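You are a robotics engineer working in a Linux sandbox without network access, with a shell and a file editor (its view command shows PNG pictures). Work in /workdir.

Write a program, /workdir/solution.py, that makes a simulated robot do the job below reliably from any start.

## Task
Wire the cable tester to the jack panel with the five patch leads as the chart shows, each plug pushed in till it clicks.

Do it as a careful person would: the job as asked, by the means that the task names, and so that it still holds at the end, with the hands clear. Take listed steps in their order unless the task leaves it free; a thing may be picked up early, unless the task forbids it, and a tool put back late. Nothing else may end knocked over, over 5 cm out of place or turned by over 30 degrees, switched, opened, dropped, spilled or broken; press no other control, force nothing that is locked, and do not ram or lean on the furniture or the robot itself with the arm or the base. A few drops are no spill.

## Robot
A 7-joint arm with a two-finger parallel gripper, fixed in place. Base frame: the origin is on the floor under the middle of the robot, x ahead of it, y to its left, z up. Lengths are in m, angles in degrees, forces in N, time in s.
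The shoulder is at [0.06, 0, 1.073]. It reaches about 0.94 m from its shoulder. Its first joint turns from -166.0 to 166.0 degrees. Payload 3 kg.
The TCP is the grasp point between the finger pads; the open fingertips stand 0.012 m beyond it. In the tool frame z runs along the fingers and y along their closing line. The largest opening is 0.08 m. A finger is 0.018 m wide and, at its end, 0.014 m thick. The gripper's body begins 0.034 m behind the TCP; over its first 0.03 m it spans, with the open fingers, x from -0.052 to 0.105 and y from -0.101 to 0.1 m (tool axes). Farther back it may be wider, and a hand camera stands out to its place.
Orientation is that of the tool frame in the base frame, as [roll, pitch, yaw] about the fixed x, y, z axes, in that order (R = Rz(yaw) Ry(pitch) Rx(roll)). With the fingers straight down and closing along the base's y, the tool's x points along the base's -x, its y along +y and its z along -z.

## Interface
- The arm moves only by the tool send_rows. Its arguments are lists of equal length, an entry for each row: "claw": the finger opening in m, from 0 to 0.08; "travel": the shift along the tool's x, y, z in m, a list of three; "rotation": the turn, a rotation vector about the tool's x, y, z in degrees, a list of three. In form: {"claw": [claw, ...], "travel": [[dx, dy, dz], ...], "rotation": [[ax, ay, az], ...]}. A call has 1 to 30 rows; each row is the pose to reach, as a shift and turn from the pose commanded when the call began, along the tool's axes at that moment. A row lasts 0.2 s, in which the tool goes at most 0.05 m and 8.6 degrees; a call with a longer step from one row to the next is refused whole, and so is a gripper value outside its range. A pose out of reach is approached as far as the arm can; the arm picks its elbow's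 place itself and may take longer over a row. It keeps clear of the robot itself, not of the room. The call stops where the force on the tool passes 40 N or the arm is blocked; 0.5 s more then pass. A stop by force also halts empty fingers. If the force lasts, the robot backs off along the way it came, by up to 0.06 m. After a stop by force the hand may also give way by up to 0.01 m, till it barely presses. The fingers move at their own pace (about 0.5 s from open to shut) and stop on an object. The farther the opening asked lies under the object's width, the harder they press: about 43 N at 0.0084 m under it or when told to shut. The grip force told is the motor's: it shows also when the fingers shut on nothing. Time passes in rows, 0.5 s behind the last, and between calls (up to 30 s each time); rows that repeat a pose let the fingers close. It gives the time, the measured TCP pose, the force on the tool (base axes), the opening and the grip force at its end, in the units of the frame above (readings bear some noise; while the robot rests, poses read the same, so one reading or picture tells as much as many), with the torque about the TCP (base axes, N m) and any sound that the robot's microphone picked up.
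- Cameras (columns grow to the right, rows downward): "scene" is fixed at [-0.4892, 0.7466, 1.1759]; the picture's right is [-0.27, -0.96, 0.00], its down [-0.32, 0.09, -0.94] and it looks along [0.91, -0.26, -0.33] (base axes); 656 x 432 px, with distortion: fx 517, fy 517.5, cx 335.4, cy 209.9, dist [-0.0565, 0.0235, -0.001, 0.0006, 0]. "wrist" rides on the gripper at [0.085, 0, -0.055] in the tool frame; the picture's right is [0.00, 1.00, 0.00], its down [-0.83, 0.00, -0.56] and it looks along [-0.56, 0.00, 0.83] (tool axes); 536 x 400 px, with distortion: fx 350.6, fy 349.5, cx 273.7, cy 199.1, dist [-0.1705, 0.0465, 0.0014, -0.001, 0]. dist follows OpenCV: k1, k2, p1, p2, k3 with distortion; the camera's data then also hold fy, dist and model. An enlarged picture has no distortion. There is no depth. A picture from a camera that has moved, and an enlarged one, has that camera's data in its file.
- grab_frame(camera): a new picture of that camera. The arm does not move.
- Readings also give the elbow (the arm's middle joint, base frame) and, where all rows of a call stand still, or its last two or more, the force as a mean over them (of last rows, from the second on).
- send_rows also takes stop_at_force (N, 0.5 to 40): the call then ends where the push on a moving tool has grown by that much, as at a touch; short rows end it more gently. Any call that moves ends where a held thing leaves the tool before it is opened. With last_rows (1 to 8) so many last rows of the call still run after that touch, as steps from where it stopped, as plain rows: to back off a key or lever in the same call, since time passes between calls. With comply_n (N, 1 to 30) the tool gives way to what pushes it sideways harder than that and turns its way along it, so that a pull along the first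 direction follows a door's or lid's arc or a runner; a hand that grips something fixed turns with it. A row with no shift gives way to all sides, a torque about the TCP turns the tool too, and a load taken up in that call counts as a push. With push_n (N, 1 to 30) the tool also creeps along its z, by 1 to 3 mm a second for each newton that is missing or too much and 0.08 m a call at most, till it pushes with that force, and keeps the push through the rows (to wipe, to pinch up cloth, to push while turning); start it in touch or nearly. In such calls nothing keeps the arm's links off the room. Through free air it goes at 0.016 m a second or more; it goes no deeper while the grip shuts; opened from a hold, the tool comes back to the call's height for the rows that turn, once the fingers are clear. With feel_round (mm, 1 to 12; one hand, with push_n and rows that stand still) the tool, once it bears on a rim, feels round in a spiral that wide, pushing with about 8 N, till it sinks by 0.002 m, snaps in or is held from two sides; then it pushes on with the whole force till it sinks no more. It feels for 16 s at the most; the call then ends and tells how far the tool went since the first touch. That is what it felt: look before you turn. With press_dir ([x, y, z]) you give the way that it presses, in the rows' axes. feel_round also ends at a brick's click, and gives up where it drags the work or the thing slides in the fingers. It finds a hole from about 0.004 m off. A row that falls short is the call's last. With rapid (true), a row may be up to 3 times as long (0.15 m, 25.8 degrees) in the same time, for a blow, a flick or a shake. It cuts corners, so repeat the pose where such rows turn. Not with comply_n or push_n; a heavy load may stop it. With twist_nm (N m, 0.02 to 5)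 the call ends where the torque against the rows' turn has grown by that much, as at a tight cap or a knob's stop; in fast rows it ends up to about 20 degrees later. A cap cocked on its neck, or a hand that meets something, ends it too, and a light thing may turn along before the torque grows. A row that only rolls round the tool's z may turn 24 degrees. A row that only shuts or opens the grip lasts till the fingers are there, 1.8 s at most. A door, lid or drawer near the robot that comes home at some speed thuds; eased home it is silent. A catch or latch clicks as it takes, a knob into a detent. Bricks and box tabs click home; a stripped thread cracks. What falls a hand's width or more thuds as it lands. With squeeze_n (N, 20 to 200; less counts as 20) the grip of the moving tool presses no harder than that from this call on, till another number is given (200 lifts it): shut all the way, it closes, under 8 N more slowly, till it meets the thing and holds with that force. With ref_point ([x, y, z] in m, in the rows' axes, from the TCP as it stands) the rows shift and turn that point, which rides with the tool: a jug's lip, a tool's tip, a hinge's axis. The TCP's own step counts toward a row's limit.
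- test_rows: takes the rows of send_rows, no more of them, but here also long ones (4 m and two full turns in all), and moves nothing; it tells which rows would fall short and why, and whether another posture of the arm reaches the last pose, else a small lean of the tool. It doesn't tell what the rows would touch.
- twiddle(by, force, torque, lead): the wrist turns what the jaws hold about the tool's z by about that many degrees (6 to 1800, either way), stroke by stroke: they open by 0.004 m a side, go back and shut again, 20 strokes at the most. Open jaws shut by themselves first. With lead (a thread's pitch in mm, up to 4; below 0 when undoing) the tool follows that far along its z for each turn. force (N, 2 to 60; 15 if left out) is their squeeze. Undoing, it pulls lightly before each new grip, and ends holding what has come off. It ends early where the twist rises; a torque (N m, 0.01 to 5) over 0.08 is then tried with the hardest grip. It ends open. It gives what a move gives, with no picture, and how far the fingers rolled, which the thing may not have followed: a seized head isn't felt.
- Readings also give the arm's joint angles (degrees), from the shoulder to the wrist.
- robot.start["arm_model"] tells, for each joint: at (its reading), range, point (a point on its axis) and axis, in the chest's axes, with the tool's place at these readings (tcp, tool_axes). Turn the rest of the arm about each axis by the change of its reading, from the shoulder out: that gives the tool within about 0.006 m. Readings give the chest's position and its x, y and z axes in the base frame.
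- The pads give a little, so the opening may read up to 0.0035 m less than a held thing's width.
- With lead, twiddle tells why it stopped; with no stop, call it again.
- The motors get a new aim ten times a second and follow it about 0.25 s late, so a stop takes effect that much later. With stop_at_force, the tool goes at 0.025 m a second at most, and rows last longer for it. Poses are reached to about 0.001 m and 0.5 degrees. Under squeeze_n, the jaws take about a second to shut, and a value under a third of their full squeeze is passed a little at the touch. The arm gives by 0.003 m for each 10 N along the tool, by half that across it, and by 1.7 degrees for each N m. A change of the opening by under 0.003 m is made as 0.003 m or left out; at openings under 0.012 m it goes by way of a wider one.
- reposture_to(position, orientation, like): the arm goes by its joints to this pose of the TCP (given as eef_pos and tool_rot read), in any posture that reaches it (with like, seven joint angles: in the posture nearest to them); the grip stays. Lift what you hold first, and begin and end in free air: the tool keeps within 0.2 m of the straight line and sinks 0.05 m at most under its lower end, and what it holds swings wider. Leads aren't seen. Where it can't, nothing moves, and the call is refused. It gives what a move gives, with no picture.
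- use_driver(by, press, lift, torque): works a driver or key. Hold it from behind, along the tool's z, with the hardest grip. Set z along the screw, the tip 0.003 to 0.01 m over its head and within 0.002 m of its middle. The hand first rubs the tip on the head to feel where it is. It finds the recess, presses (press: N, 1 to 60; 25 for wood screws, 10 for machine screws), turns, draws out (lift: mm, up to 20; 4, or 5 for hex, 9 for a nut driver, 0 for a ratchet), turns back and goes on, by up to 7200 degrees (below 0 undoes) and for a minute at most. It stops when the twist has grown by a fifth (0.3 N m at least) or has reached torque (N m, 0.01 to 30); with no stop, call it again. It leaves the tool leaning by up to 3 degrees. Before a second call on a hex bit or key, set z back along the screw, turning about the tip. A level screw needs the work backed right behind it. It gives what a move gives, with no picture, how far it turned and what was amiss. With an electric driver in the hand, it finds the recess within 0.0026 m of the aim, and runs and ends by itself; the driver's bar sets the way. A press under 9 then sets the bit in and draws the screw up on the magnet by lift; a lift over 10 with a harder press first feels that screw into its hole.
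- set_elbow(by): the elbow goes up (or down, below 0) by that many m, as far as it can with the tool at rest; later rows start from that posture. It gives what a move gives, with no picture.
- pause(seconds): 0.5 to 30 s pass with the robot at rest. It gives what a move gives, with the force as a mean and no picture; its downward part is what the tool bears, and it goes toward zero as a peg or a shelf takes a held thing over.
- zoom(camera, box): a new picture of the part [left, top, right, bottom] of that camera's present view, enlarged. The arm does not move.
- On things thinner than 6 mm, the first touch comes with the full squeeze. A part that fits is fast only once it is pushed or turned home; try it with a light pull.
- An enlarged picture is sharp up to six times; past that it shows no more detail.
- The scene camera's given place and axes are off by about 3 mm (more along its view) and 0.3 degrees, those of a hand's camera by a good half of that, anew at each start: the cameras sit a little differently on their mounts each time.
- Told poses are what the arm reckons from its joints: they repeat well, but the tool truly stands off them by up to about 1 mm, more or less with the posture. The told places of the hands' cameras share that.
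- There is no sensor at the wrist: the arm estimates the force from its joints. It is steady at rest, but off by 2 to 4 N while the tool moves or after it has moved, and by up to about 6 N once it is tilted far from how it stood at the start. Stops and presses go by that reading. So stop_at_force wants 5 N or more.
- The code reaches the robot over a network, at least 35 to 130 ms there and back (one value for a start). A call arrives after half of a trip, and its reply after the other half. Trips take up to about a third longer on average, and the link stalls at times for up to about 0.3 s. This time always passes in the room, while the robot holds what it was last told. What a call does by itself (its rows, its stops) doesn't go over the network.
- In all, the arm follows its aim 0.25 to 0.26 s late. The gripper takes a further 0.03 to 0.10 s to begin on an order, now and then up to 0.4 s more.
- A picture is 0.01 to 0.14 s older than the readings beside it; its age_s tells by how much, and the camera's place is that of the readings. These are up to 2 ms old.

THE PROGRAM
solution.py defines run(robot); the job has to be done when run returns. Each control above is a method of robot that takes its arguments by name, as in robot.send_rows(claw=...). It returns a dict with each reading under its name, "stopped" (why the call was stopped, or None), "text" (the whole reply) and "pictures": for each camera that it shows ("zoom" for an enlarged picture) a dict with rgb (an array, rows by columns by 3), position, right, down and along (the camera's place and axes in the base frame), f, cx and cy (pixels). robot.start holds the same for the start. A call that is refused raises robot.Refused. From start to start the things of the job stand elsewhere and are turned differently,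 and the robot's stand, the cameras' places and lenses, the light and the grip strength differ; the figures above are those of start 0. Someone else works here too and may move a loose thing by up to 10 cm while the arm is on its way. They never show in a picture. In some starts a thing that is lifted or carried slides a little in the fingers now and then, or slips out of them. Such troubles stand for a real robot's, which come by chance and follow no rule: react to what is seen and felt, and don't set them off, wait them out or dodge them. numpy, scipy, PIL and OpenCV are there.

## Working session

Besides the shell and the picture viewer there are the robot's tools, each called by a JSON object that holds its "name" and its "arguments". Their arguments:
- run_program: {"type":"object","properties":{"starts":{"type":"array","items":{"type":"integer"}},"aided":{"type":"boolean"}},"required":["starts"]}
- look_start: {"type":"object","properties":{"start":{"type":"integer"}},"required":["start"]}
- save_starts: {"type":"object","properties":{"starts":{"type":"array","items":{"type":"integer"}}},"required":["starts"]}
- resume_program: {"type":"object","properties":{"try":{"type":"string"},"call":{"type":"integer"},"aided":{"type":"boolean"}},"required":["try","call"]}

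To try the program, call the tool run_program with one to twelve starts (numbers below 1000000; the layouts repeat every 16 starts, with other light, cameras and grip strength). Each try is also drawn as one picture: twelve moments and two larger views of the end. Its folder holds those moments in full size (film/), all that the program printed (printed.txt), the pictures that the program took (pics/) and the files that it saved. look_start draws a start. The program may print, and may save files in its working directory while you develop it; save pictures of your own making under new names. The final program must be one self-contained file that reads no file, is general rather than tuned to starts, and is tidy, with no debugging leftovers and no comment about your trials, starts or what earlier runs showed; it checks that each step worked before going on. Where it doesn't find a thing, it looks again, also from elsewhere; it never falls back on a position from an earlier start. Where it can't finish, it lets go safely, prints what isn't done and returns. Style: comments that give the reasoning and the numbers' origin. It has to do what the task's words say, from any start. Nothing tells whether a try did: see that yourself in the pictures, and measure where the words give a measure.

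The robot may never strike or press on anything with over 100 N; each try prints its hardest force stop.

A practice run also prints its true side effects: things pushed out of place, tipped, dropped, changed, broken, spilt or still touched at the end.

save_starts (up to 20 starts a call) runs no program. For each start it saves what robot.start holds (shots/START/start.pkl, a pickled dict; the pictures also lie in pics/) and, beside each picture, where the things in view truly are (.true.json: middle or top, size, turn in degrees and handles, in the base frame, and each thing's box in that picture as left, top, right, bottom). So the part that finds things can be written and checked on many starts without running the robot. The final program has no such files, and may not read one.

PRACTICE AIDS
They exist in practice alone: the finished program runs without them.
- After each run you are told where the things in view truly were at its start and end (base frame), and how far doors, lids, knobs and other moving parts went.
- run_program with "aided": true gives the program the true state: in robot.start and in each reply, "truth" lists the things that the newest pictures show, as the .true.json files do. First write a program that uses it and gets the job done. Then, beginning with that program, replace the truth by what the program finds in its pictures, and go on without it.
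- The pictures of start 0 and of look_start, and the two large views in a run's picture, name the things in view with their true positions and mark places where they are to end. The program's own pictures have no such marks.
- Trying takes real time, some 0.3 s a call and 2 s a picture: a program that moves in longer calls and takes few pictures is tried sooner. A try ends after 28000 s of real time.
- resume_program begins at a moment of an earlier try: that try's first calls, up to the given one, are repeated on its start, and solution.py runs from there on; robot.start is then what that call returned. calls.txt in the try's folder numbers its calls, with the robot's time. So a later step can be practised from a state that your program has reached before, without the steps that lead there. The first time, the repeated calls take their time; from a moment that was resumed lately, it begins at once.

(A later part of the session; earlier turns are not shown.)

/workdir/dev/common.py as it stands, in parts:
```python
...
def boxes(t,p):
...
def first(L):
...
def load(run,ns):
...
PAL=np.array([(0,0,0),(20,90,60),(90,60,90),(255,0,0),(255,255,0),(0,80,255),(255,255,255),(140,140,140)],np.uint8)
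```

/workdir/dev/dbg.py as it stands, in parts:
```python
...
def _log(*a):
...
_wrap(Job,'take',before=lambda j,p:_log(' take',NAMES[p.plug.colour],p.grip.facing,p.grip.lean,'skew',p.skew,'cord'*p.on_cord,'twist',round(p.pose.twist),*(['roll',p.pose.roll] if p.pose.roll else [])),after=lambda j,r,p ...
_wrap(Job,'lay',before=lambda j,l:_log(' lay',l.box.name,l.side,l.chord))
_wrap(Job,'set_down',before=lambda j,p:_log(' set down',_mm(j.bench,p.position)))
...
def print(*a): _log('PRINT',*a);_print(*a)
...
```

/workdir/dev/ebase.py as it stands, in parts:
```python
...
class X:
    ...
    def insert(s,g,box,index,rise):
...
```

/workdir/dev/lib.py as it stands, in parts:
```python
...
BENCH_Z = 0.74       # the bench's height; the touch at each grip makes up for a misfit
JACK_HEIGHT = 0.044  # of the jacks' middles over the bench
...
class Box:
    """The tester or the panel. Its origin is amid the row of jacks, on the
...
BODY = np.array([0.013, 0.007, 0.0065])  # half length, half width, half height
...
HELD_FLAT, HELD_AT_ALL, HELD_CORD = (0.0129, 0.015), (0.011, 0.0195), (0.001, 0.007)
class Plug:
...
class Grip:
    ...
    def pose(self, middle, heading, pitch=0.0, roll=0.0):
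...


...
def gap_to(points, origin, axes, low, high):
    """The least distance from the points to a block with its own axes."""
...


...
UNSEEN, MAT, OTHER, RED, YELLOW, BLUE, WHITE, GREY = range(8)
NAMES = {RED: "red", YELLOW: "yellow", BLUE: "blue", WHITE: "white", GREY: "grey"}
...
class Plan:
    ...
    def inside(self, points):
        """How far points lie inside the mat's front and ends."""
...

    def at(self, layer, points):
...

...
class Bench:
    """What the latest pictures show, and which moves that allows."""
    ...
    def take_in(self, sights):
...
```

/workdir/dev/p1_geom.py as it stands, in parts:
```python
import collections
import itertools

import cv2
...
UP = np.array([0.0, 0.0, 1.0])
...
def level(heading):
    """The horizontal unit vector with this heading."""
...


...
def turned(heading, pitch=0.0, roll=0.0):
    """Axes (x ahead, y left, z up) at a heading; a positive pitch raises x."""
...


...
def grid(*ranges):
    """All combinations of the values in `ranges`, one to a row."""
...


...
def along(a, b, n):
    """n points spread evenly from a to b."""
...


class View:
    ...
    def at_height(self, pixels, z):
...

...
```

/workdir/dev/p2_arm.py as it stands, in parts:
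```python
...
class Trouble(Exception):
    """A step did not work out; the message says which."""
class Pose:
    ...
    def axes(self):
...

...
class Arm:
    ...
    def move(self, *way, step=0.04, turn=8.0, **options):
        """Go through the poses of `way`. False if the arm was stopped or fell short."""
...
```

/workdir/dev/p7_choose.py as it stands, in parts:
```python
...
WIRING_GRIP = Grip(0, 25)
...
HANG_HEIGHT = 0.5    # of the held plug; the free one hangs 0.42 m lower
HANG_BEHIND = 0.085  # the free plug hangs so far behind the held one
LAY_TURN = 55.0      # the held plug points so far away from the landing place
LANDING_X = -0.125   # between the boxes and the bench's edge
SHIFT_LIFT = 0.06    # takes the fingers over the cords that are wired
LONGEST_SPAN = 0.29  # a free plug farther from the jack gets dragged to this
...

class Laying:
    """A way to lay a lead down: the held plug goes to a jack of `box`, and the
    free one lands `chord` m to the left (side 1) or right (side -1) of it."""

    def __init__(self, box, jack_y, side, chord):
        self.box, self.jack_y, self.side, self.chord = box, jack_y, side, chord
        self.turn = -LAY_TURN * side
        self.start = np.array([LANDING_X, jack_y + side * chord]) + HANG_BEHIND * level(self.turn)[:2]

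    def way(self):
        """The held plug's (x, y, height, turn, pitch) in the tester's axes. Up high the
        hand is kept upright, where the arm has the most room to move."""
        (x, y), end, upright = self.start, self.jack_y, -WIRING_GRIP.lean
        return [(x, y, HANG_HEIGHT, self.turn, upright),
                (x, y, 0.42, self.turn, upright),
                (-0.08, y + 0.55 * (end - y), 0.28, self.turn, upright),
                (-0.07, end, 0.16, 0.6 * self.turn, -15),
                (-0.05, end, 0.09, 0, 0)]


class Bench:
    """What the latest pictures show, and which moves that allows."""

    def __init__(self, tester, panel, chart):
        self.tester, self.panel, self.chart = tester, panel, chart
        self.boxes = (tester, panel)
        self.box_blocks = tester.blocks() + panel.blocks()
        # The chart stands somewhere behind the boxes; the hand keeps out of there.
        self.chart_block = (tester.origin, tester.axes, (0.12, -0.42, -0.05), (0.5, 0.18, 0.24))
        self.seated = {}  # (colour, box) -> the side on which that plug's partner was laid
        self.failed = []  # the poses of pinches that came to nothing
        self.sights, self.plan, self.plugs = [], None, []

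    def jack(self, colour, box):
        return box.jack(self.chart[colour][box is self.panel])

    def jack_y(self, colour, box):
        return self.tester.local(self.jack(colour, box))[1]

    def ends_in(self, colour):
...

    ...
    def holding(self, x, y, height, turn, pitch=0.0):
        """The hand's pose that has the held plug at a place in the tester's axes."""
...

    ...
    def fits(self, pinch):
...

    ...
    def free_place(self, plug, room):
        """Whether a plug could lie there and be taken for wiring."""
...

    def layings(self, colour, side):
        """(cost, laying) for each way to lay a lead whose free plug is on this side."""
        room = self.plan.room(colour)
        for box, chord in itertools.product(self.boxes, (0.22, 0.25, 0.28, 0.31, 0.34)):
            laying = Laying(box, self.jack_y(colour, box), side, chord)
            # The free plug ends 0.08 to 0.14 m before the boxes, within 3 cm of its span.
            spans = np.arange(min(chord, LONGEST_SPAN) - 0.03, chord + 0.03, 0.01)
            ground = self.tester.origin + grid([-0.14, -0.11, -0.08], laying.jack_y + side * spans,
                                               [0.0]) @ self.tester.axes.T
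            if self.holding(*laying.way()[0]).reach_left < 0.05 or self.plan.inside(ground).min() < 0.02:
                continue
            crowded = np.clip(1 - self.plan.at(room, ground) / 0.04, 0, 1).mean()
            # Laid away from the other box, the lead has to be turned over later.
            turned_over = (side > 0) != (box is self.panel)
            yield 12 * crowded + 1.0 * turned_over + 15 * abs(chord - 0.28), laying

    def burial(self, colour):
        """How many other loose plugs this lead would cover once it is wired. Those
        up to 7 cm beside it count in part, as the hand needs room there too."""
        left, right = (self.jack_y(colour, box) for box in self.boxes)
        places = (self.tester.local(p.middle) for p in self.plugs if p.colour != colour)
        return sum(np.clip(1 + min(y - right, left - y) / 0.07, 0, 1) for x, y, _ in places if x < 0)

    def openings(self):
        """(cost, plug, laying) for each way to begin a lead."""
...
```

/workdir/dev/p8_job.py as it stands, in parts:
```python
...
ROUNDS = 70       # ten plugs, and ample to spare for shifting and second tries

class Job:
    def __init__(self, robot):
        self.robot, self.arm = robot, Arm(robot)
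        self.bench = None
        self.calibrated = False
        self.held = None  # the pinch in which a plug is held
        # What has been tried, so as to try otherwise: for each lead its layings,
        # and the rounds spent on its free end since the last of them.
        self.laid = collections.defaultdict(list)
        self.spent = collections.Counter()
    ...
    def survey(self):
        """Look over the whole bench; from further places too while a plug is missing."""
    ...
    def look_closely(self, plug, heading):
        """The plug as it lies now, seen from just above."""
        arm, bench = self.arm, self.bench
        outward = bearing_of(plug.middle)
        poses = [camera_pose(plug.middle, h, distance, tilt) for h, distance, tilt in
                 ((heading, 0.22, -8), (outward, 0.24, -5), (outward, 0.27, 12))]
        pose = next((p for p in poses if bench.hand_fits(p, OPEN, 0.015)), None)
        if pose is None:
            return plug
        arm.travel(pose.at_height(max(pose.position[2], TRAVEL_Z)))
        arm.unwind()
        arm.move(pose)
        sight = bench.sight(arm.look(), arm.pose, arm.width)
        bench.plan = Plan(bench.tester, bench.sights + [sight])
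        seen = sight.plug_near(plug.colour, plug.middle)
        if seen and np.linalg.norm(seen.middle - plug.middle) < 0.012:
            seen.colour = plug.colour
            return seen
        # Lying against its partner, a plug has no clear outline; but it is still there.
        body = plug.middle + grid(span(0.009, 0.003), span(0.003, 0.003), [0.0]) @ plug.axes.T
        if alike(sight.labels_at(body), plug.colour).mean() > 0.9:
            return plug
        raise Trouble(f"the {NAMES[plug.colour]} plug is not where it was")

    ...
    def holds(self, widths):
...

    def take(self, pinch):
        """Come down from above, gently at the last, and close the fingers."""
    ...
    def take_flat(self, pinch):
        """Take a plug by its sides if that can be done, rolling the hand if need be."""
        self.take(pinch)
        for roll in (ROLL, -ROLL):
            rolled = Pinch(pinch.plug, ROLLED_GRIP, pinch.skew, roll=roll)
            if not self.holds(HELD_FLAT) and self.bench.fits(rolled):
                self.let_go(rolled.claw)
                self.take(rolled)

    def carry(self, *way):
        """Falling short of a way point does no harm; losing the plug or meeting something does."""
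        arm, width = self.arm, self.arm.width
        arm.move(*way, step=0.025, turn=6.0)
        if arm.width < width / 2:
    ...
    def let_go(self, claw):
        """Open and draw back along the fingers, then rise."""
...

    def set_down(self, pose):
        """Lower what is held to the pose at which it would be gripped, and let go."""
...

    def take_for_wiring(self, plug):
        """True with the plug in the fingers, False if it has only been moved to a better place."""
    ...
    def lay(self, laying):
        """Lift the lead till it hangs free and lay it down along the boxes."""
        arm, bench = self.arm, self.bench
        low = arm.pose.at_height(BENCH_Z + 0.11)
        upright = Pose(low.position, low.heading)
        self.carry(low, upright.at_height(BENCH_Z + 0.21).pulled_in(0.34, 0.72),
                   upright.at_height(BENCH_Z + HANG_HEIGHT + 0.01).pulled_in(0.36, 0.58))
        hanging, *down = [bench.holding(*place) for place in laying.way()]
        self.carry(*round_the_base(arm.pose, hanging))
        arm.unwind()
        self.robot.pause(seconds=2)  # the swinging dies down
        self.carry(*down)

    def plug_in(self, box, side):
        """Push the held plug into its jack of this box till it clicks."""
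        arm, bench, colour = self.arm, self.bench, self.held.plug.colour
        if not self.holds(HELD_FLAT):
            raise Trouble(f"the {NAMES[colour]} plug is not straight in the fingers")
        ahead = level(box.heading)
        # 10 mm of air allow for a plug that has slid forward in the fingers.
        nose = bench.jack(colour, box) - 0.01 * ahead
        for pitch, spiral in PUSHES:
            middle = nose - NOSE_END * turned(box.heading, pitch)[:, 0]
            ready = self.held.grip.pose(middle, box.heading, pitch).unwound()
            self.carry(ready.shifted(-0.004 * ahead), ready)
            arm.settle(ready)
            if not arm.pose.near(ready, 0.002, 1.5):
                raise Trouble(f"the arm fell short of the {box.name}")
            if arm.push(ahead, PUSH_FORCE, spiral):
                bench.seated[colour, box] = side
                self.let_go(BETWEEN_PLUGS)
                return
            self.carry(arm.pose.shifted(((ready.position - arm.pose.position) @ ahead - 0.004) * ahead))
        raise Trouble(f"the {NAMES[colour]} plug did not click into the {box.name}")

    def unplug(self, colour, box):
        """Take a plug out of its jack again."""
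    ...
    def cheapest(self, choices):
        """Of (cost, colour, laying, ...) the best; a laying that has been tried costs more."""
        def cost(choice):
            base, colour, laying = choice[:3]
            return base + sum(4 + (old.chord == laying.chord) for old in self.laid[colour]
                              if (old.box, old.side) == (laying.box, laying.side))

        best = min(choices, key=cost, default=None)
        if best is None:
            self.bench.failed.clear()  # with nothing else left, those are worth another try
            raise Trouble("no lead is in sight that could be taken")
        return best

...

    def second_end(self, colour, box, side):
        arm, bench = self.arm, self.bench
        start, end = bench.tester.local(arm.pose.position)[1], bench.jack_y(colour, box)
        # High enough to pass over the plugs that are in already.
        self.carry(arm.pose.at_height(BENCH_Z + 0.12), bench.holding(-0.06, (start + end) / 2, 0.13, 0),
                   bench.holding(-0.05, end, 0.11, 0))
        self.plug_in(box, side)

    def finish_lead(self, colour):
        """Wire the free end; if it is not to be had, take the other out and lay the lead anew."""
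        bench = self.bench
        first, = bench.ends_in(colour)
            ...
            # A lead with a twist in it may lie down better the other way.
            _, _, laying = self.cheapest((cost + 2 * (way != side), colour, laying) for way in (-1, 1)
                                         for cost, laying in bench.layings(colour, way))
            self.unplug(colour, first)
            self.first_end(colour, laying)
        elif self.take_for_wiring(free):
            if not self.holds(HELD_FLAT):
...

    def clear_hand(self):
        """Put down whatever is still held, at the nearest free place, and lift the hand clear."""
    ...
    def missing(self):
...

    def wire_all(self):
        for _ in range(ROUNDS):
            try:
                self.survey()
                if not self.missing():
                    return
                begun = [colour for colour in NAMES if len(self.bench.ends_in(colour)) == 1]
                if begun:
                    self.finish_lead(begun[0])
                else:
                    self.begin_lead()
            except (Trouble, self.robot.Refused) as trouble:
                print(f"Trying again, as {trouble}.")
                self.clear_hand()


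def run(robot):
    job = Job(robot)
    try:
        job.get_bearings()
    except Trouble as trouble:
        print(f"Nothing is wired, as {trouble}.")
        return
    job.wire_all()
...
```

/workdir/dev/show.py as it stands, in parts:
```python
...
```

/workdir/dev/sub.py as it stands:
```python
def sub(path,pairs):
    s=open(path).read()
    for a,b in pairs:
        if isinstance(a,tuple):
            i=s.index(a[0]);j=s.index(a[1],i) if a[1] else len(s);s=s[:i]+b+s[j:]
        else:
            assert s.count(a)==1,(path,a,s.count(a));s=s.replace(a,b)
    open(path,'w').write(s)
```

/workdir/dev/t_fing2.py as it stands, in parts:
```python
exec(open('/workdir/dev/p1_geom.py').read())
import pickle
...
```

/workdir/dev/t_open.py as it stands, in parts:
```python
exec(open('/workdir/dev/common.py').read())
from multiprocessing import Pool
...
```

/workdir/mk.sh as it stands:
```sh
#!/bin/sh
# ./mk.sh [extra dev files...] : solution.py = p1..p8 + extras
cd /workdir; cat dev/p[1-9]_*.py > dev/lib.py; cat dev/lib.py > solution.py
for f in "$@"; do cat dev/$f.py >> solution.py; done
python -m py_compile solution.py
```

View /workdir/pics/t.png

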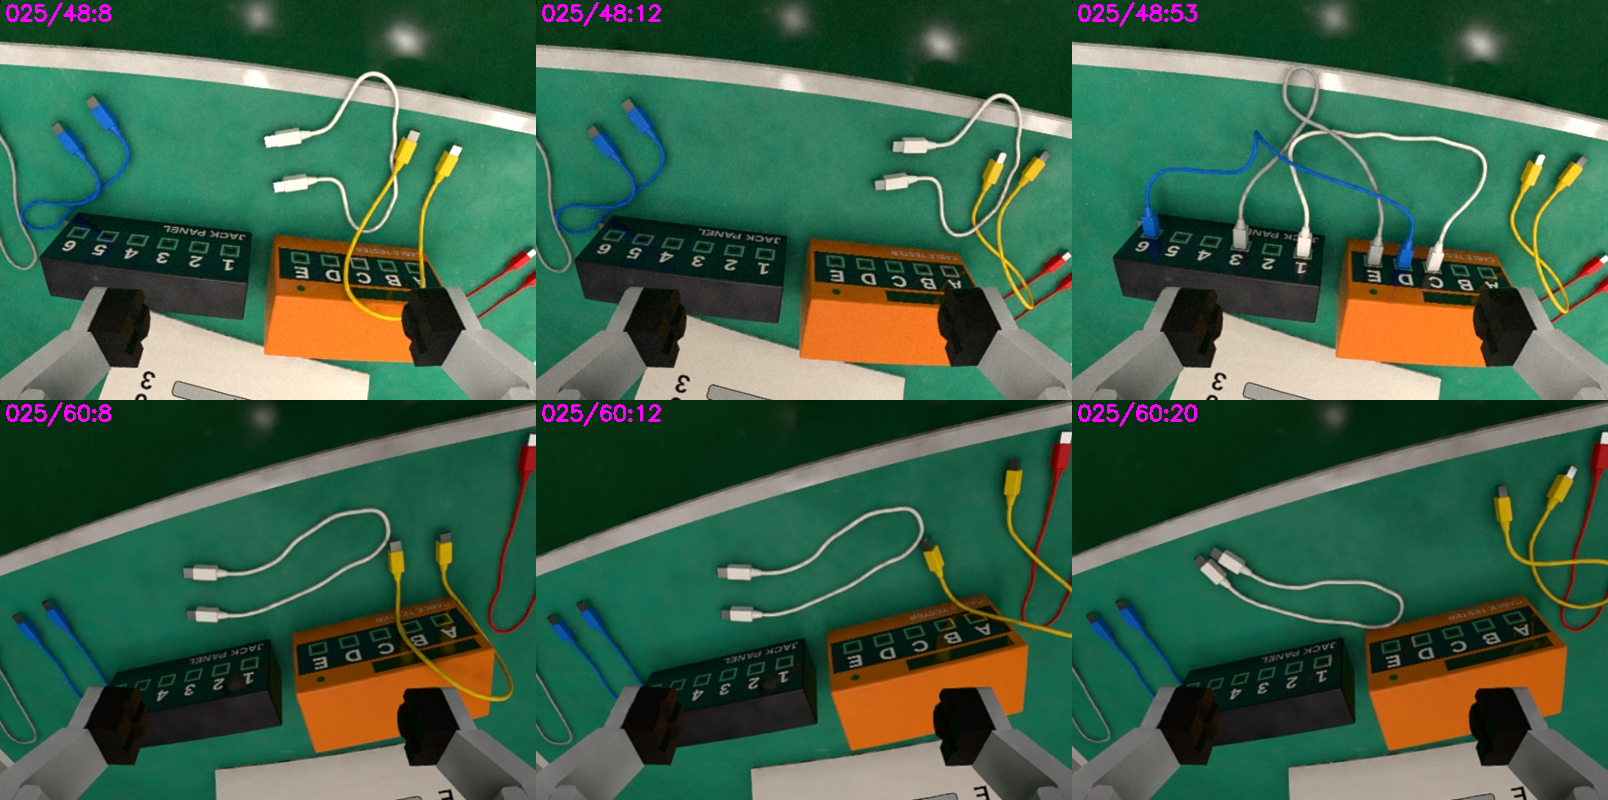

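```bash
cd /workdir && rm -rf old/dev_ctx7 && mkdir -p old/dev_ctx7 && cp dev/*.py old/dev_ctx7/ && cat > /tmp/ed1.py <<'E'
import sys;sys.path.insert(0,'/workdir/dev')
from sub import sub
sub('/workdir/dev/p7_choose.py',[
("""LANDING_X = -0.125   # between the boxes and the bench's edge
""","""LANDING_BACK = 0.075  # the free plug lands so far behind the held one's last place
BEFORE_JACK = -0.05  # that place; the landing is then between the boxes and the bench's edge
LEG = 0.24           # from a plug's middle to the bend of the V
"""),
(("class Laying:","class Bench:"),'''class Laying:
    """A way to lay a lead down. The held plug ends at `end` with `heading` (in the
    tester's axes), before a jack of `box` if one is given; the free one lands
    `chord` m to its left (side 1) or right (side -1)."""

    def __init__(self, end, heading, side, chord, box=None):
        self.end, self.heading, self.side, self.chord, self.box = end, heading, side, chord, box

    def places(self, points):
        """The tester's (x, y) for points given in the axes of the held plug at its end."""
        return self.end + np.asarray(points) @ turned(self.heading)[:2, :2].T

    def way(self):
        """The held plug's (x, y, height, turn, pitch) in the tester's axes. Up high the
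        hand is kept upright, where the arm has the most room to move."""
        turn, upright = -LAY_TURN * self.side, -WIRING_GRIP.lean
        x, y = (-LANDING_BACK, self.side * self.chord) + HANG_BEHIND * level(turn)[:2]
        way = np.array([(x, y, HANG_HEIGHT, turn, upright),
                        (x, y, 0.42, turn, upright),
                        (-0.03, 0.45 * y, 0.28, turn, upright),
                        (-0.02, 0, 0.16, 0.6 * turn, -15),
                        (0, 0, 0.09, 0, 0)])
        way[:, :2] = self.places(way[:, :2])
        way[:, 3] += self.heading
        return way

    def landing(self):
        """Where the free plug may come to lie: within some 3 cm of its aim."""
        spans = np.arange(min(self.chord, LONGEST_SPAN) - 0.03, self.chord + 0.03, 0.01)
        return self.places(grid([-0.09, -0.06, -0.03], self.side * spans))

    def shape(self):
        """Points along the V as it comes to lie."""
        bend = (-0.03 - np.sqrt(LEG ** 2 - self.chord ** 2 / 4), self.side * self.chord / 2)
        return self.places(np.vstack([along((0, 0), bend, 8),
                                      along((-0.06, self.side * self.chord), bend, 8)]))


'''),
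(("    def layings(self, colour, side):","    def burial("),'''    def on_mat(self, places):
        """Points on the bench for places (x, y) in the tester's axes."""
        return self.tester.origin + places @ self.tester.axes[:, :2].T + (BODY[2] - JACK_HEIGHT) * UP

    def crowding(self, room, places):
        """From 0 where no other lead is within 4 cm of the places, to 1 right on them."""
        return np.clip(1 - self.plan.at(room, self.on_mat(places)) / 0.04, 0, 1).mean()

    def can_lay(self, laying):
        poses = [self.holding(*place) for place in laying.way()]
        return (poses[0].reach_left > 0.05 and all(pose.reach_left > 0 for pose in poses)
                and abs(poses[0].heading - poses[-1].heading) < 180
                and self.plan.inside(self.on_mat(laying.landing())).min() > 0.02)

    def layings(self, colour, side):
        """(cost, laying) for each way to lay a lead to a jack, its free plug on this side."""
        room = self.plan.room(colour)
        for box, chord in itertools.product(self.boxes, (0.22, 0.25, 0.28, 0.31, 0.34)):
            laying = Laying((BEFORE_JACK, self.jack_y(colour, box)), 0, side, chord, box)
            if self.can_lay(laying):
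                # Laid away from the other box, the lead has to be turned over later.
                turned_over = (side > 0) != (box is self.panel)
                yield 12 * self.crowding(room, laying.landing()) + turned_over + 15 * abs(chord - 0.28), laying

    def parkings(self, colour, side):
        """(cost, laying) for the best ways to lay a lead beside the boxes, all of it on the mat."""
        room = self.plan.room(colour)
        others = np.array([p.middle for p in self.plugs if p.colour != colour]).reshape(-1, 1, 3)
        ends = grid(np.arange(-0.12, 0.07, 0.03), np.arange(-0.66, 0.43, 0.03))
        for chord in (0.16, 0.2):
            choices = []
            for end, heading in itertools.product(ends, range(120, 241, 15)):
                laying = Laying(end, heading, side, chord)
                shape = self.on_mat(laying.shape())
                if (self.plan.inside(shape).min() > 0.04
                        and min(gap_to(shape, *b) for b in self.box_blocks + [self.chart_block]) > 0.025):
                    covered = (np.linalg.norm(others - shape, axis=2).min(1) < 0.04).sum()
                    choices.append((6 * self.crowding(room, laying.landing()) + covered
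                                    + 2 * self.crowding(room, laying.shape()), laying))
            yield from itertools.islice(
                ((cost, laying) for cost, laying in sorted(choices, key=lambda c: c[0]) if self.can_lay(laying)
                 and self.free_place(Plug(colour, self.on_mat(laying.end), self.tester.heading + laying.heading),
                                     room)), 1)

'''),
])
sub('/workdir/dev/p8_job.py',[
('''            if not self.holds(HELD_FLAT) and self.bench.fits(rolled):
                self.let_go(rolled.claw)
                self.take(rolled)
''','''            if not self.holds(HELD_FLAT) and self.bench.fits(rolled):
                self.let_go(rolled.claw)
                with contextlib.suppress(Trouble):  # the hand's low end may come down on a lead
                    self.take(rolled)
        if self.held is None:
            self.let_go(self.arm.width + 0.012)
            self.take(pinch)
'''),
('''        arm, bench = self.arm, self.bench
        low = arm.pose.at_height(BENCH_Z + 0.11)''','''        arm, bench = self.arm, self.bench
        self.laid[self.held.plug.colour].append(laying)
        low = arm.pose.at_height(BENCH_Z + 0.11)'''),
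('''"""Lift the lead till it hangs free and lay it down along the boxes."""''','''"""Lift the lead till it hangs free, which untwists it, and lay it down."""'''),
('''        if not self.holds(HELD_FLAT):
            raise Trouble(f"the {NAMES[colour]} plug is not straight in the fingers")
        ahead''','''        if not self.holds(HELD_FLAT):
            raise Trouble(f"the {NAMES[colour]} plug has turned in the fingers")
        ahead'''),
(("        best = min(choices, key=cost, default=None)","    def second_end("),'''        return min(choices, key=cost, default=None)

    def park(self, sides):
        """Lay the held lead down beside the boxes. Let go before them, it would
        hang half over the bench's edge and might slide off."""
        bench, colour = self.bench, self.held.plug.colour
        choice = self.cheapest((cost, colour, laying) for side in sides
                               for cost, laying in bench.parkings(colour, side))
        if choice:
            laying = choice[2]
            self.lay(laying)
            self.set_down(bench.holding(*laying.end, BODY[2], laying.heading))

    def begin_lead(self):
        choice = self.cheapest((cost, plug.colour, laying, plug)
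                               for cost, plug, laying in self.bench.openings())
        if choice is None:
            self.bench.failed.clear()  # with nothing else left, those are worth another try
            raise NothingToTake("no lead is in sight that could be taken")
        _, colour, laying, plug = choice
        if self.take_for_wiring(plug):
            self.first_end(colour, laying)

    def first_end(self, colour, laying):
        self.spent[colour] = 0
        if not self.holds(HELD_FLAT):
            self.park((-1, 1))
            raise Trouble(f"the {NAMES[colour]} plug lay on its side")
        try:
            self.lay(laying)
            self.plug_in(laying.box, laying.side)
        except Trouble:
            if self.held:
                self.park([laying.side])
            raise

'''),
('''            _, _, laying = self.cheapest((cost + 2 * (way != side), colour, laying) for way in (-1, 1)
                                         for cost, laying in bench.layings(colour, way))
            self.unplug(colour, first)
            self.first_end(colour, laying)
''','''            choice = self.cheapest((cost + 2 * (way != side), colour, laying) for way in (-1, 1)
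                                   for cost, laying in bench.layings(colour, way))
            if choice is None:
                raise NothingToTake(f"there is no room to lay the {NAMES[colour]} lead")
            self.unplug(colour, first)
            self.first_end(colour, choice[2])
'''),
('''        if not self.holds(HELD_FLAT):
            bench.failed.append(poses[spot])  # so that the lead's other plug is tried next
''',''),
(("    def wire_all(self):","def run(robot):"),'''    def wire_all(self):
        idle = 0
        for _ in range(ROUNDS):
            try:
                self.survey()
                if not self.missing():
                    return
                begun = [colour for colour in NAMES if len(self.bench.ends_in(colour)) == 1]
                if begun:
                    self.finish_lead(begun[0])
                else:
                    self.begin_lead()
                idle = 0
            except (Trouble, self.robot.Refused) as trouble:
                idle = idle + 1 if isinstance(trouble, NothingToTake) else 0
                if idle == 3:
                    print(f"Giving up, as {trouble}.")
                    return
                print(f"Trying again, as {trouble}.")
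                self.clear_hand()


'''),
('''class Job:
''','''class NothingToTake(Trouble):
    """The pictures show no way to go on."""


class Job:
'''),
])
sub('/workdir/dev/p1_geom.py',[("import collections\n","import collections\nimport contextlib\n")])
sub('/workdir/dev/dbg.py',[("_log(' lay',l.box.name,l.side,l.chord))","_log(' lay',l.box.name if l.box else 'K',l.side,l.chord,*([] if l.box else [np.round(l.end*1000),l.heading])))")])
E
python /tmp/ed1.py && ./mk.sh dbg && cat dev/t_open.py dev/e21.py
```

```text
exec(open('/workdir/dev/common.py').read())
from multiprocessing import Pool
def one(L):
    B=first(L);B.take_in(B.sights);out=[];t=time.time()
    while True:
        o=min(B.openings(),key=lambda c:c[0],default=None)
        if o is None: break
        c,p,l=o;k=B.any_pinch(p)
        out.append(f"{NAMES[p.colour][0]}{l.box.name[0].upper()}{int(l.side):+d} c{c:.0f}"+('' if B.wiring_pinch(p) else f" SH{k.grip.facing},{k.grip.lean},{k.skew:.0f}{',cord%.0f'%(1000*np.linalg.norm(k.point-p.middle)) if k.on_cord else ''}"))
        B.plugs=[q for q in B.plugs if q.colour!=p.colour]
        B.plan.leads[ndimage.binary_dilation(B.plan.leads==p.colour,iterations=1)]=0
        for b in B.boxes: B.seated[p.colour,b]=1
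    return f"{L} ({time.time()-t:.0f}s) "+'; '.join(out)
print('\n'.join(Pool(8).map(one,range(16))))

def mkjob(robot):
    j=Job(robot);T=Box('tester',5,.101,.1,.062);T.origin,T.heading=np.array([0.41574515385052013, 0.3329698691828771, 0.7837919792717881]),44.72650893576291;P=Box('panel',6,.113,.05,.049);P.origin,P.heading=np.array([0.5877657544757297, 0.16022119328847545, 0.7839566860275228]),44.67478708312983
    j.bench=Bench(T,P,{WHITE:(2,0),YELLOW:(0,1),RED:(1,4),BLUE:(3,5),GREY:(4,2)})
    j.bench.seated={(c,T if b=='tester' else P):s for (c,b),s in {(6, 'tester'): 1.0, (6, 'panel'): -1.0, (5, 'tester'): -1.0, (5, 'panel'): 1.0, (4, 'panel'): -1.0}.items()}
    return j

def run(robot):
    j=mkjob(robot);arm,B=j.arm,j.bench
    j.survey();plug=B.loose(YELLOW)[0]
    for roll,lean in ((20,0),(-20,0),(20,0),(-20,0),(20,25),(-20,25),(0,25),(20,0),(-20,0),(25,0),(-25,0),(15,25),(-15,25)):
        try: plug=j.look_closely(plug,plug.heading)
        except Trouble:
            j.survey();plug=j.look_closely(B.loose(YELLOW)[0],plug.heading)
        claw=.028;r=np.radians(abs(roll));t=np.radians(lean)
        low=(.0125*np.cos(t)+.009*np.sin(t))*np.cos(r)+(claw/2+.0145)*np.sin(r)
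        mid=plug.middle*(1,1,0)+(BENCH_Z+.009)*UP
        d=max((low-.009)/np.cos(r),.008)
        pose=Pose(mid+turned(plug.heading,0,roll)@(-.005,0,d),plug.heading,lean,roll).unwound()
        arm.claw=claw;arm.move(pose.shifted(.08*UP),pose.shifted(.02*UP));arm.settle(pose.shifted(.02*UP),.001)
        arm.move(pose.shifted(-.005*UP*(roll!=0)),step=.0025,stop_at_force=6)
        _log(' down',roll,lean,'dz',round((arm.pose.position[2]-pose.position[2])*1000,1),arm.force,'room',round(room_for(arm.pose,claw,B.blocks)*1000))
        arm.set_claw(.019);w1=arm.width
        if roll: arm.move(arm.pose.shifted(-.0015*UP))
        arm.set_claw(0.0)
        _log('  closed',w1,arm.width,'dz',round((arm.pose.position[2]-pose.position[2])*1000,1),arm.force)
        arm.look();arm.move(arm.pose.shifted(.004*UP))
        j.let_go(.032)
```

```bash
cd /workdir && cat > dev/t_park.py <<'E'
exec(open('/workdir/dev/common.py').read())
from multiprocessing import Pool
def one(L):
    B=first(L);B.take_in(B.sights);out=[];t=time.time();im=PAL[B.plan.labels].copy()
    for c in (YELLOW,BLUE):
        for side in (-1,1):
            ps=list(B.parkings(c,side))
            out.append(f"{NAMES[c][0]}{side:+d}:"+','.join(f"{k:.1f}@{l.end[0]*100:.0f}/{l.end[1]*100:.0f}h{l.heading}" for k,l in ps[:1]))
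            for k,l in ps[:1]:
                for p in l.shape(): cv2.circle(im,tuple(np.round((p-B.plan.corner)/B.plan.STEP).astype(int)[::-1].tolist()),3,(255,160,0) if c==YELLOW else (0,255,255),-1 if side>0 else 1)
    return f"{L} ({time.time()-t:.0f}s) "+' '.join(out),im[::-1,::-1][:260,50:]
r=Pool(8).map(one,range(16));print('\n'.join(a for a,b in r))
ims=[r[k][1] for k in (0,1,4,9,11,12,13,15)]
cv2.imwrite('/workdir/pics/t.png',np.vstack([np.hstack(ims[i:i+2]) for i in range(0,8,2)])[...,::-1])
E
python dev/t_park.py; python dev/t_open.py
```

```text
0 (12s) y-1:6.0@-9/-60h210 y+1:1.8@-12/30h180 b-1:5.8@-9/-60h210 b+1:1.8@-12/30h180
1 (12s) y-1: y+1:5.0@-12/30h180 b-1:0.4@-9/-39h120 b+1:4.0@-6/-45h150
2 (11s) y-1:1.8@-6/24h180 y+1:0.0@-9/36h150 b-1:1.8@-9/-63h210 b+1:0.6@-9/36h150
3 (11s) y-1:3.2@-12/24h165 y+1:0.3@3/39h180 b-1:4.9@-12/24h165 b+1:3.1@-9/39h165
4 (12s) y-1:1.9@-12/33h120 y+1:0.3@0/39h195 b-1:1.9@-12/33h120 b+1:0.3@0/39h195
5 (11s) y-1:1.4@-12/21h165 y+1:0.1@-9/39h150 b-1:2.5@-12/27h150 b+1:1.7@-9/39h150
6 (11s) y-1:3.2@-12/24h180 y+1:1.0@-9/39h195 b-1:3.3@-12/24h180 b+1:1.1@-9/39h195
7 (12s) y-1:2.2@-12/36h120 y+1:0.2@6/39h165 b-1:3.9@-12/36h120 b+1:1.2@0/39h195
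8 (10s) y-1:1.7@-12/24h180 y+1:0.0@-9/36h150 b-1:1.6@-9/-63h210 b+1:0.1@-9/-45h150
9 (11s) y-1:0.6@-9/24h165 y+1:1.9@-3/39h135 b-1:0.7@-9/24h165 b+1:2.4@-9/-45h150
10 (11s) y-1:2.8@-12/21h180 y+1:0.1@-9/36h150 b-1:2.8@-12/21h180 b+1:0.7@-9/36h150
11 (10s) y-1: y+1:3.0@-12/30h180 b-1: b+1:3.1@-12/39h195
12 (10s) y-1:0.8@-12/33h120 y+1:0.4@0/39h195 b-1:0.8@-12/33h120 b+1:0.4@0/39h195
13 (6s) y-1:2.1@-12/21h180 y+1:0.2@3/36h195 b-1:2.2@-12/21h180 b+1:2.9@-12/39h165
14 (9s) y-1:2.3@-12/24h180 y+1:0.9@-6/39h195 b-1:2.3@-12/24h180 b+1:3.6@-6/39h195
15 (8s) y-1:0.6@-12/33h120 y+1:1.3@0/33h210 b-1:2.0@-12/33h120 b+1:1.3@0/33h210
0 (9s) yT-1 c2 SH180,-25,0; wP+1 c0; gP+1 c0; bP+1 c0; rP+1 c0
1 (6s) yP+1 c-3 SH180,-25,0; wP+1 c1; gP+1 c0; rT-1 c0; bP+1 c0
2 (16s) wT-1 c3; gT-1 c1; yP+1 c4 SH180,-25,0; rP+1 c0; bT-1 c4 SH180,-25,0
3 (12s) wP+1 c0; yP+1 c0; gP+1 c0; rT-1 c1; bP+1 c4 SH180,-25,0
4 (14s) wT-1 c5 SH180,-25,-60; yT+1 c1; rT-1 c0; gP+1 c0; bP+1 c4 SH180,-25,0
5 (15s) wP+1 c0; gT-1 c0; rP+1 c0; yT-1 c4 SH180,-25,0; bP+1 c4 SH180,-25,15
6 (19s) wP+1 c5 SH180,-25,-45; gP+1 c0; rT-1 c2; yT-1 c4 SH180,-25,0; bP+1 c4 SH180,-25,15
7 (18s) wP+1 c1; gP+1 c0; rT-1 c0; bT-1 c0; yP+1 c0
8 (8s) wT+1 c3; bP+1 c0; yT-1 c0; rP+1 c0; gT-1 c4 SH180,-25,0
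9 (21s) wP+1 c0; gP+1 c0; yP+1 c4 SH180,-25,0; bP+1 c4 SH180,-25,0; rP+1 c0
10 (18s) wT-1 c2; gT-1 c1; rT-1 c4; yT-1 c4 SH180,-25,0; bP+1 c4 SH180,-25,0
11 (15s) wT+1 c2; gP+1 c1; yP+1 c4 SH180,-25,0; bP+1 c4 SH180,-25,0; rP+1 c0
12 (10s) yT+1 c3 SH180,-25,0; wP+1 c2; gP+1 c0; rT-1 c0; bT-1 c0
13 (9s) wP+1 c0; bP+1 c1; rT-1 c0; gP+1 c4 SH180,-25,0; yT-1 c4 SH180,25,45
14 (13s) yP+1 c0; gP+1 c1; wP+1 c4 SH180,-25,-45; rT-1 c0; bT-1 c4 SH180,-25,0
15 (12s) wP+1 c4 SH180,-25,-15; gP+1 c0; yT-1 c4 SH180,-25,0; bT-1 c4 SH180,-25,0; rT-1 c0
```

View /workdir/pics/t.png

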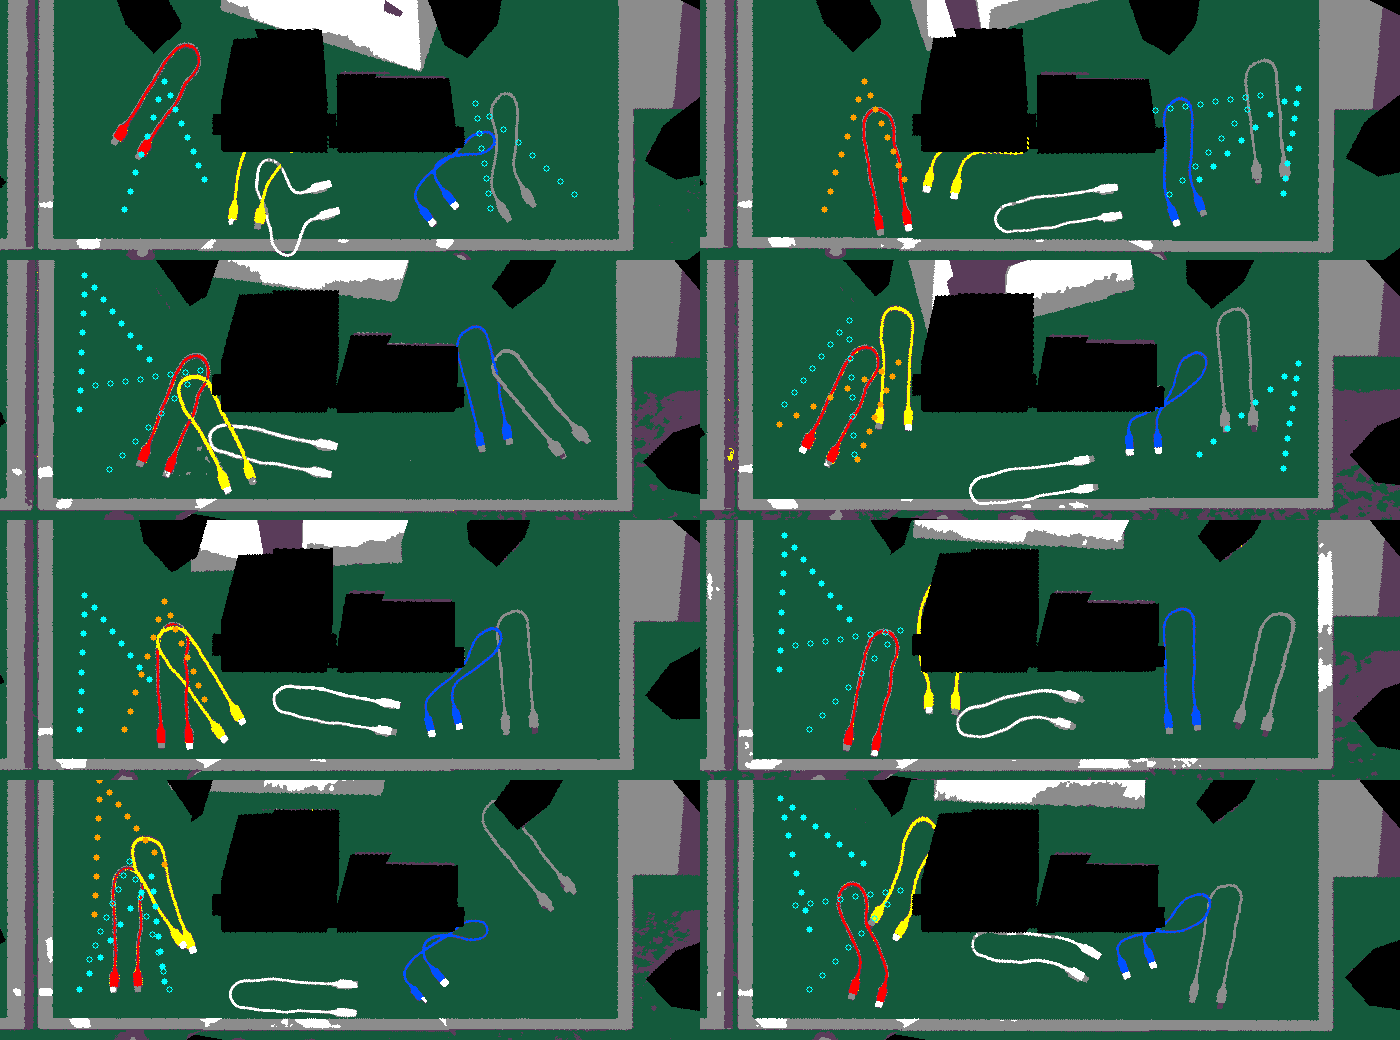

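```bash
cd /workdir && grep -n "def park" dev/p*.py solution.py
```

```text
dev/p7_choose.py:273:    def parkings(self, colour, side):
dev/p8_job.py:307:    def park(self, sides):
solution.py:1188:    def parkings(self, colour, side):
solution.py:1537:    def park(self, sides):
```

```bash
cd /workdir && cat > dev/mkres.py <<'E'
# mkres.py run/start n body-file : dev/e_res.py = mkjob from picture n + body
import sys,pickle,glob
run=sys.argv[1].replace('/','_start');d=pickle.load(open(glob.glob(f'/workdir/runs/{run}/{int(sys.argv[2]):03d}_L.pkl')[0],'rb'))
s=f'''
def mkjob(robot):
    j=Job(robot);T=Box('tester',5,.101,.1,.062);T.origin,T.heading=np.array({d['T'][0].tolist()}),{float(d['T'][1])};P=Box('panel',6,.113,.05,.049);P.origin,P.heading=np.array({d['P'][0].tolist()}),{float(d['P'][1])}
    j.bench=Bench(T,P,{{WHITE:(2,0),YELLOW:(0,1),RED:(1,4),BLUE:(3,5),GREY:(4,2)}})
    j.bench.seated={{(c,T if b=='tester' else P):s for (c,b),s in { {k:float(v) for k,v in d['seated'].items()} }.items()}}
    return j
'''
open('/workdir/dev/e_res.py','w').write(s+open(sys.argv[3]).read())
E
cat > dev/b_park.py <<'E'
def run(robot):
    j=mkjob(robot);arm,B=j.arm,j.bench
    for k in range(4):
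        j.survey()
        try:
            plug=min((c for c in B.openings() if c[1].colour==YELLOW),key=lambda c:c[0])[1]
            if j.take_for_wiring(plug): j.park((-1,1))
        except Trouble as t: _log('T',t);j.clear_hand()
    j.survey()
E
python dev/mkres.py 025/48 53 dev/b_park.py && ./mk.sh dbg e_res && grep -n "c28[0-9]\]" runs/025_start48/log.txt | cut -c1-100; grep -n "c9[0-9]\]" runs/025_start60/log.txt | cut -c1-100; sed -n 283,292p runs/025_start48/calls.txt | cut -c1-100
```

```text
69:[613s #54 c284] survey 3 seated wT wP gP gT bT bP  | r[2,259]h146 r[32,307]h148 y[-122,99]h178 y[
70:[626s #55 c287]  close yellow sc 0.85 moved [ 2.4 -0.3] err [ 1.  -0.4 -2.5] 2 size [0.014, 0.013
71:[626s #55 c287]  take yellow 0 25 skew 0  twist 127
19:[172s #21 c94] survey 3 seated  | r[-150,196]h167 r[-139,251]h167 y[-126,147]h141 y[-117,80]h178 
20:[189s #22 c97]  close yellow sc 0.92 moved [ 0.7 -0.1] err [ 2.9 -0.2 -2.5] 90 size [0.014, 0.013
21:[189s #22 c97]  take yellow 0 25 skew 0  twist 122
283 612.9 s grab_frame
284 625.5 s send_rows
285 626.5 s send_rows
286 626.7 s grab_frame
287 627.9 s send_rows
288 629.9 s send_rows
289 630.0 s test_rows
290 632.1 s send_rows
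291 632.9 s send_rows
292 633.7 s send_rows
```

{"name": "resume_program", "arguments": {"try": "025_start48", "call": 283, "aided": true}}

```text
start 48: the program ran to its end; ended at 984 s after 173 calls; force stops 0; side effects: none; picture: runs/026_start48/film.png
truly, at the start (base frame, m): red patch lead middle [0.281, 0.787, 0.743]; red patch plug middle [0.161, 0.729, 0.746], turned 104.0 degrees; red patch plug middle [0.148, 0.784, 0.746], turned 104.0 degrees; yellow patch lead middle [0.3, 0.542, 0.796]; yellow patch plug middle [0.228, 0.47, 0.747], turned 127.0 degrees; yellow patch plug middle [0.195, 0.514, 0.747], turned 127.0 degrees; white patch lead middle [0.272, 0.456, 0.743]; white patch plug middle [0.353, 0.428, 0.746], turned -118.0 degrees; white patch plug middle [0.327, 0.378, 0.746], turned -118.0 degrees; blue patch lead middle [0.58, 0.277, 0.744]; blue patch plug middle [0.523, 0.228, 0.746], turned 172.0 degrees; blue patch plug middle [0.468, 0.235, 0.746], turned 172.0 degrees; grey patch lead middle [0.681, 0.231, 0.743]; grey patch plug middle [0.635, 0.121, 0.746], turned 165.0 degrees; grey patch plug middle [0.581, 0.136, 0.746], turned 165.0 degrees
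truly, at the end (base frame, m): red patch lead middle [0.281, 0.787, 0.743]; red patch plug middle [0.161, 0.729, 0.746], turned 104.0 degrees; red patch plug middle [0.148, 0.784, 0.746], turned 104.0 degrees; yellow patch lead middle [0.637, 0.273, 0.746]; yellow patch plug middle [0.496, 0.228, 0.749], turned 62.0 degrees; white patch lead middle [0.314, 0.423, 0.757]; white patch plug middle [0.336, 0.537, 0.785], turned -44.0 degrees; white patch plug middle [0.445, 0.428, 0.785], turned -45.0 degrees; blue patch lead middle [0.385, 0.37, 0.767]; blue patch plug middle [0.42, 0.372, 0.751], turned 132.0 degrees; blue patch plug middle [0.362, 0.511, 0.785], turned -44.0 degrees; grey patch lead middle [0.37, 0.35, 0.76]; grey patch plug middle [0.496, 0.377, 0.785], turned -45.0 degrees; grey patch plug middle [0.387, 0.486, 0.785], turned -45.0 degrees
```

```bash
cd /workdir && cut -c1-210 runs/026_start48/log.txt; ls runs/026_start48/ runs/026_start48/pics | head -60 | tr '\n' ' '
```

```text
[625s #5 c9] survey 3 seated wT wP gP gT bT  | r[2,260]h146 r[31,307]h148 y[-122,100]h176 y[-135,157]h158 b[-66,-179]h176
[641s #6 c13]  close yellow sc 0.85 moved [1.7 0.1] err [ 0.9  0.4 -2.5] 1 size [0.014, 0.013, 0.051] tilt 90 [0.74, 0.758]
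[641s #6 c13]  take yellow 0 25 skew 0  twist 122
[650s #6 c19]   w 0.0122 F 37.7 dz 0.7 [58,43,20,108,8,47,-136]
[653s #6 c21]  take yellow 0 25 skew 0  twist 122 roll 20.0
[663s #6 c29]   w 0.0122 F 37.4 dz 0.2 [65,49,16,92,-3,70,-118]
[666s #6 c31]  take yellow 0 25 skew 0  twist 123 roll -20.0
[671s #6 c37] STOPPED send_rows ['stop_at_force'] stopped in row 10: the force on the tool changed by as much as was asked; the commanded pose now lies on the row's line, as far al [-0.8, -0.3, 0.4] [0.1457, 0.
[678s #6 c40]   w 0.012 F 37.6 dz 0.2 [47,41,28,119,27,31,-162]
[678s #6 c40]  lay K -1 0.16 [-120. -450.] 120
[699s #6 c45]  set down [-116, -456, -27]
[716s #9 c56] survey 3 seated wT wP gP gT bT  | r[2,259]h148 r[31,307]h148 y[-116,-451]h77 y[39,-408]h36 b[-66,-179]h176
[729s #10 c59]  close yellow sc 0.82 moved [0.6 0.9] err [ 0.4 -1.1 -2.5] -3 size [0.014, 0.013, 0.051] tilt 91 [0.74, 0.758]
[729s #10 c59]  take yellow 0 25 skew 15  twist 71
[741s #10 c66]   w 0.0121 F 37.7 dz 0.4 [7,48,16,102,25,29,-100]
[744s #10 c68]  take yellow 0 25 skew 15  twist 71 roll 20.0
[758s #10 c78]  take yellow 0 25 skew 15  twist 71
[765s #10 c83] T the fingers did not get down beside the yellow plug
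[811s #17 c101] survey 7 seated wT wP gP gT bT  | r[2,260]h148 r[32,307]h148 y[-117,-450]h81 b[-66,-176]h174
[832s #18 c104]  close yellow sc 0.77 moved [ 2.7 -0.1] err [ 1.8 -0.2 -4.5] -1 size [0.014, 0.013, 0.051] tilt 93 [0.739, 0.762]
[832s #18 c104]  take yellow 0 25 skew 0  twist 113
[841s #18 c110]   w 0.0182 F 37.6 dz -0.3 [-4,38,15,117,20,40,-136]
[844s #18 c112]  take yellow 0 25 skew 0  twist 113 roll 20.0
[855s #18 c120]   w 0.0136 F 38.1 dz 0.2 [2,44,10,101,7,64,-117]
[855s #18 c120]  lay K 1 0.16 [ -60. -450.] 150
[872s #18 c125]  set down [-54, -453, -27]
[892s #21 c137] survey 3 seated wT wP gP gT bT  | r[2,259]h146 r[32,307]h148 y[-47,-457]h129 y[-17,-592]h-154 b[-67,-179]h176
[905s #22 c140]  close yellow sc 0.9 moved [ 1.  -2.2] err [ 0.4 -0.8 -1.5] -1 size [0.014, 0.013, 0.051] tilt 85 [0.739, 0.756]
[905s #22 c140]  take yellow 0 25 skew 0  twist 156
[916s #22 c147]   w 0.0137 F 38.0 dz 0.4 [9,50,8,88,3,65,-160]
[916s #22 c147]  lay K -1 0.2 [-120. -330.] 120
[933s #22 c152]  set down [-116, -336, -27]
[984s #29 c173] survey 7 seated wT wP gP gT bT  | r[2,259]h148 r[32,307]h148 y[-117,-332]h111 b[-67,-176]h174
runs/026_start48/: 001_L.pkl 002_L.pkl 003_L.pkl 004_L.pkl 005_L.pkl 006_L.pkl 007_L.pkl 008_L.pkl 009_L.pkl 010_L.pkl 011_L.pkl 012_L.pkl 013_L.pkl 014_L.pkl 015_L.pkl 016_L.pkl 017_L.pkl 018_L.pkl 019_L.pkl 020_L.pkl 021_L.pkl 022_L.pkl 023_L.pkl 024_L.pkl 025_L.pkl 026_L.pkl 027_L.pkl 028_L.pkl 029_L.pkl calls.txt film film.png joints.txt log.txt pics printed.txt solution.py  runs/026_start48/pics: 324_wrist.json 324_wrist.png 326_wrist.json 326_wrist.png 327_wrist.json 327_wrist.png 329_wrist.json 329_wrist.png 331_wrist.json 331_wrist.png 333_wrist.json 333_wrist.png 337_wrist.json 337_wrist.png 370_scene.json 370_scene.png 378_wrist.json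 378_wrist.png 380_wrist.json 380_wrist.png 
```

```bash
cd /workdir && python dev/show.py 3 026/48:1 026/48:2 026/48:4 026/48:9 026/48:13 026/48:19 026/48:21 026/48:25 026/48:28; head -12 runs/026_start48/joints.txt | cut -c1-110; tail -n +280 runs/026_start48/calls.txt | head -16
```

```text
1 send_rows [74, 13, 14, 105, -3, 68, 2] [0.0908, 0.5964, 1.0436] [0.1, -0.7, -0.1]
4 send_rows [58, -18, -5, 141, -2, 62, 1] [0.3124, 0.332, 1.0446] [0.3, 0.5, 0.2]
6 send_rows [37, -4, -22, 126, -2, 63, 2] [0.5423, 0.1259, 1.0427] [0.1, 1.2, -0.3]
8 send_rows [47, 14, -18, 118, 3, 56, -17] [0.5458, 0.271, 0.9512] [-0.7, 0.7, 0.2]
10 send_rows [65, 14, 12, 124, -16, 41, -99] [0.2066, 0.552, 0.9304] [0.8, -0.3, 0.9]
11 send_rows [66, 15, 16, 124, -18, 40, -109] [0.1572, 0.5687, 0.9301] [2.0, -0.9, 0.0]
12 send_rows [66, 20, 15, 124, -22, 33, -106] [0.1585, 0.5686, 0.8781] [0.9, 0.2, -0.8]
14 send_rows [64, 15, 17, 124, -17, 39, -109] [0.1579, 0.568, 0.9292] [1.2, -0.2, -0.6]
15 send_rows [55, 24, 23, 110, 12, 65, -134] [0.1443, 0.5632, 0.9309] [-0.5, 1.2, 0.1]
17 send_rows [58, 40, 20, 110, 8, 49, -135] [0.1438, 0.5617, 0.7785] [0.0, 0.0, 0.8]
18 send_rows [58, 43, 20, 108, 8, 47, -136] [0.1438, 0.5632, 0.7572] [-0.8, -0.4, 0.2]
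19 send_rows [58, 43, 20, 108, 8, 47, -136] [0.1439, 0.5632, 0.7577] [-0.1, 0.2, 1.8]
280 612.2 s send_rows
281 612.3 s grab_frame
282 615.0 s send_rows
283 615.1 s grab_frame
284 616.0 s send_rows
285 616.1 s grab_frame
286 616.3 s grab_frame
287 619.1 s send_rows
288 619.4 s grab_frame
289 622.6 s send_rows
290 622.8 s grab_frame
291 625.2 s send_rows
292 625.3 s grab_frame
293 638.8 s send_rows
294 639.8 s send_rows
295 640.9 s send_rows
```

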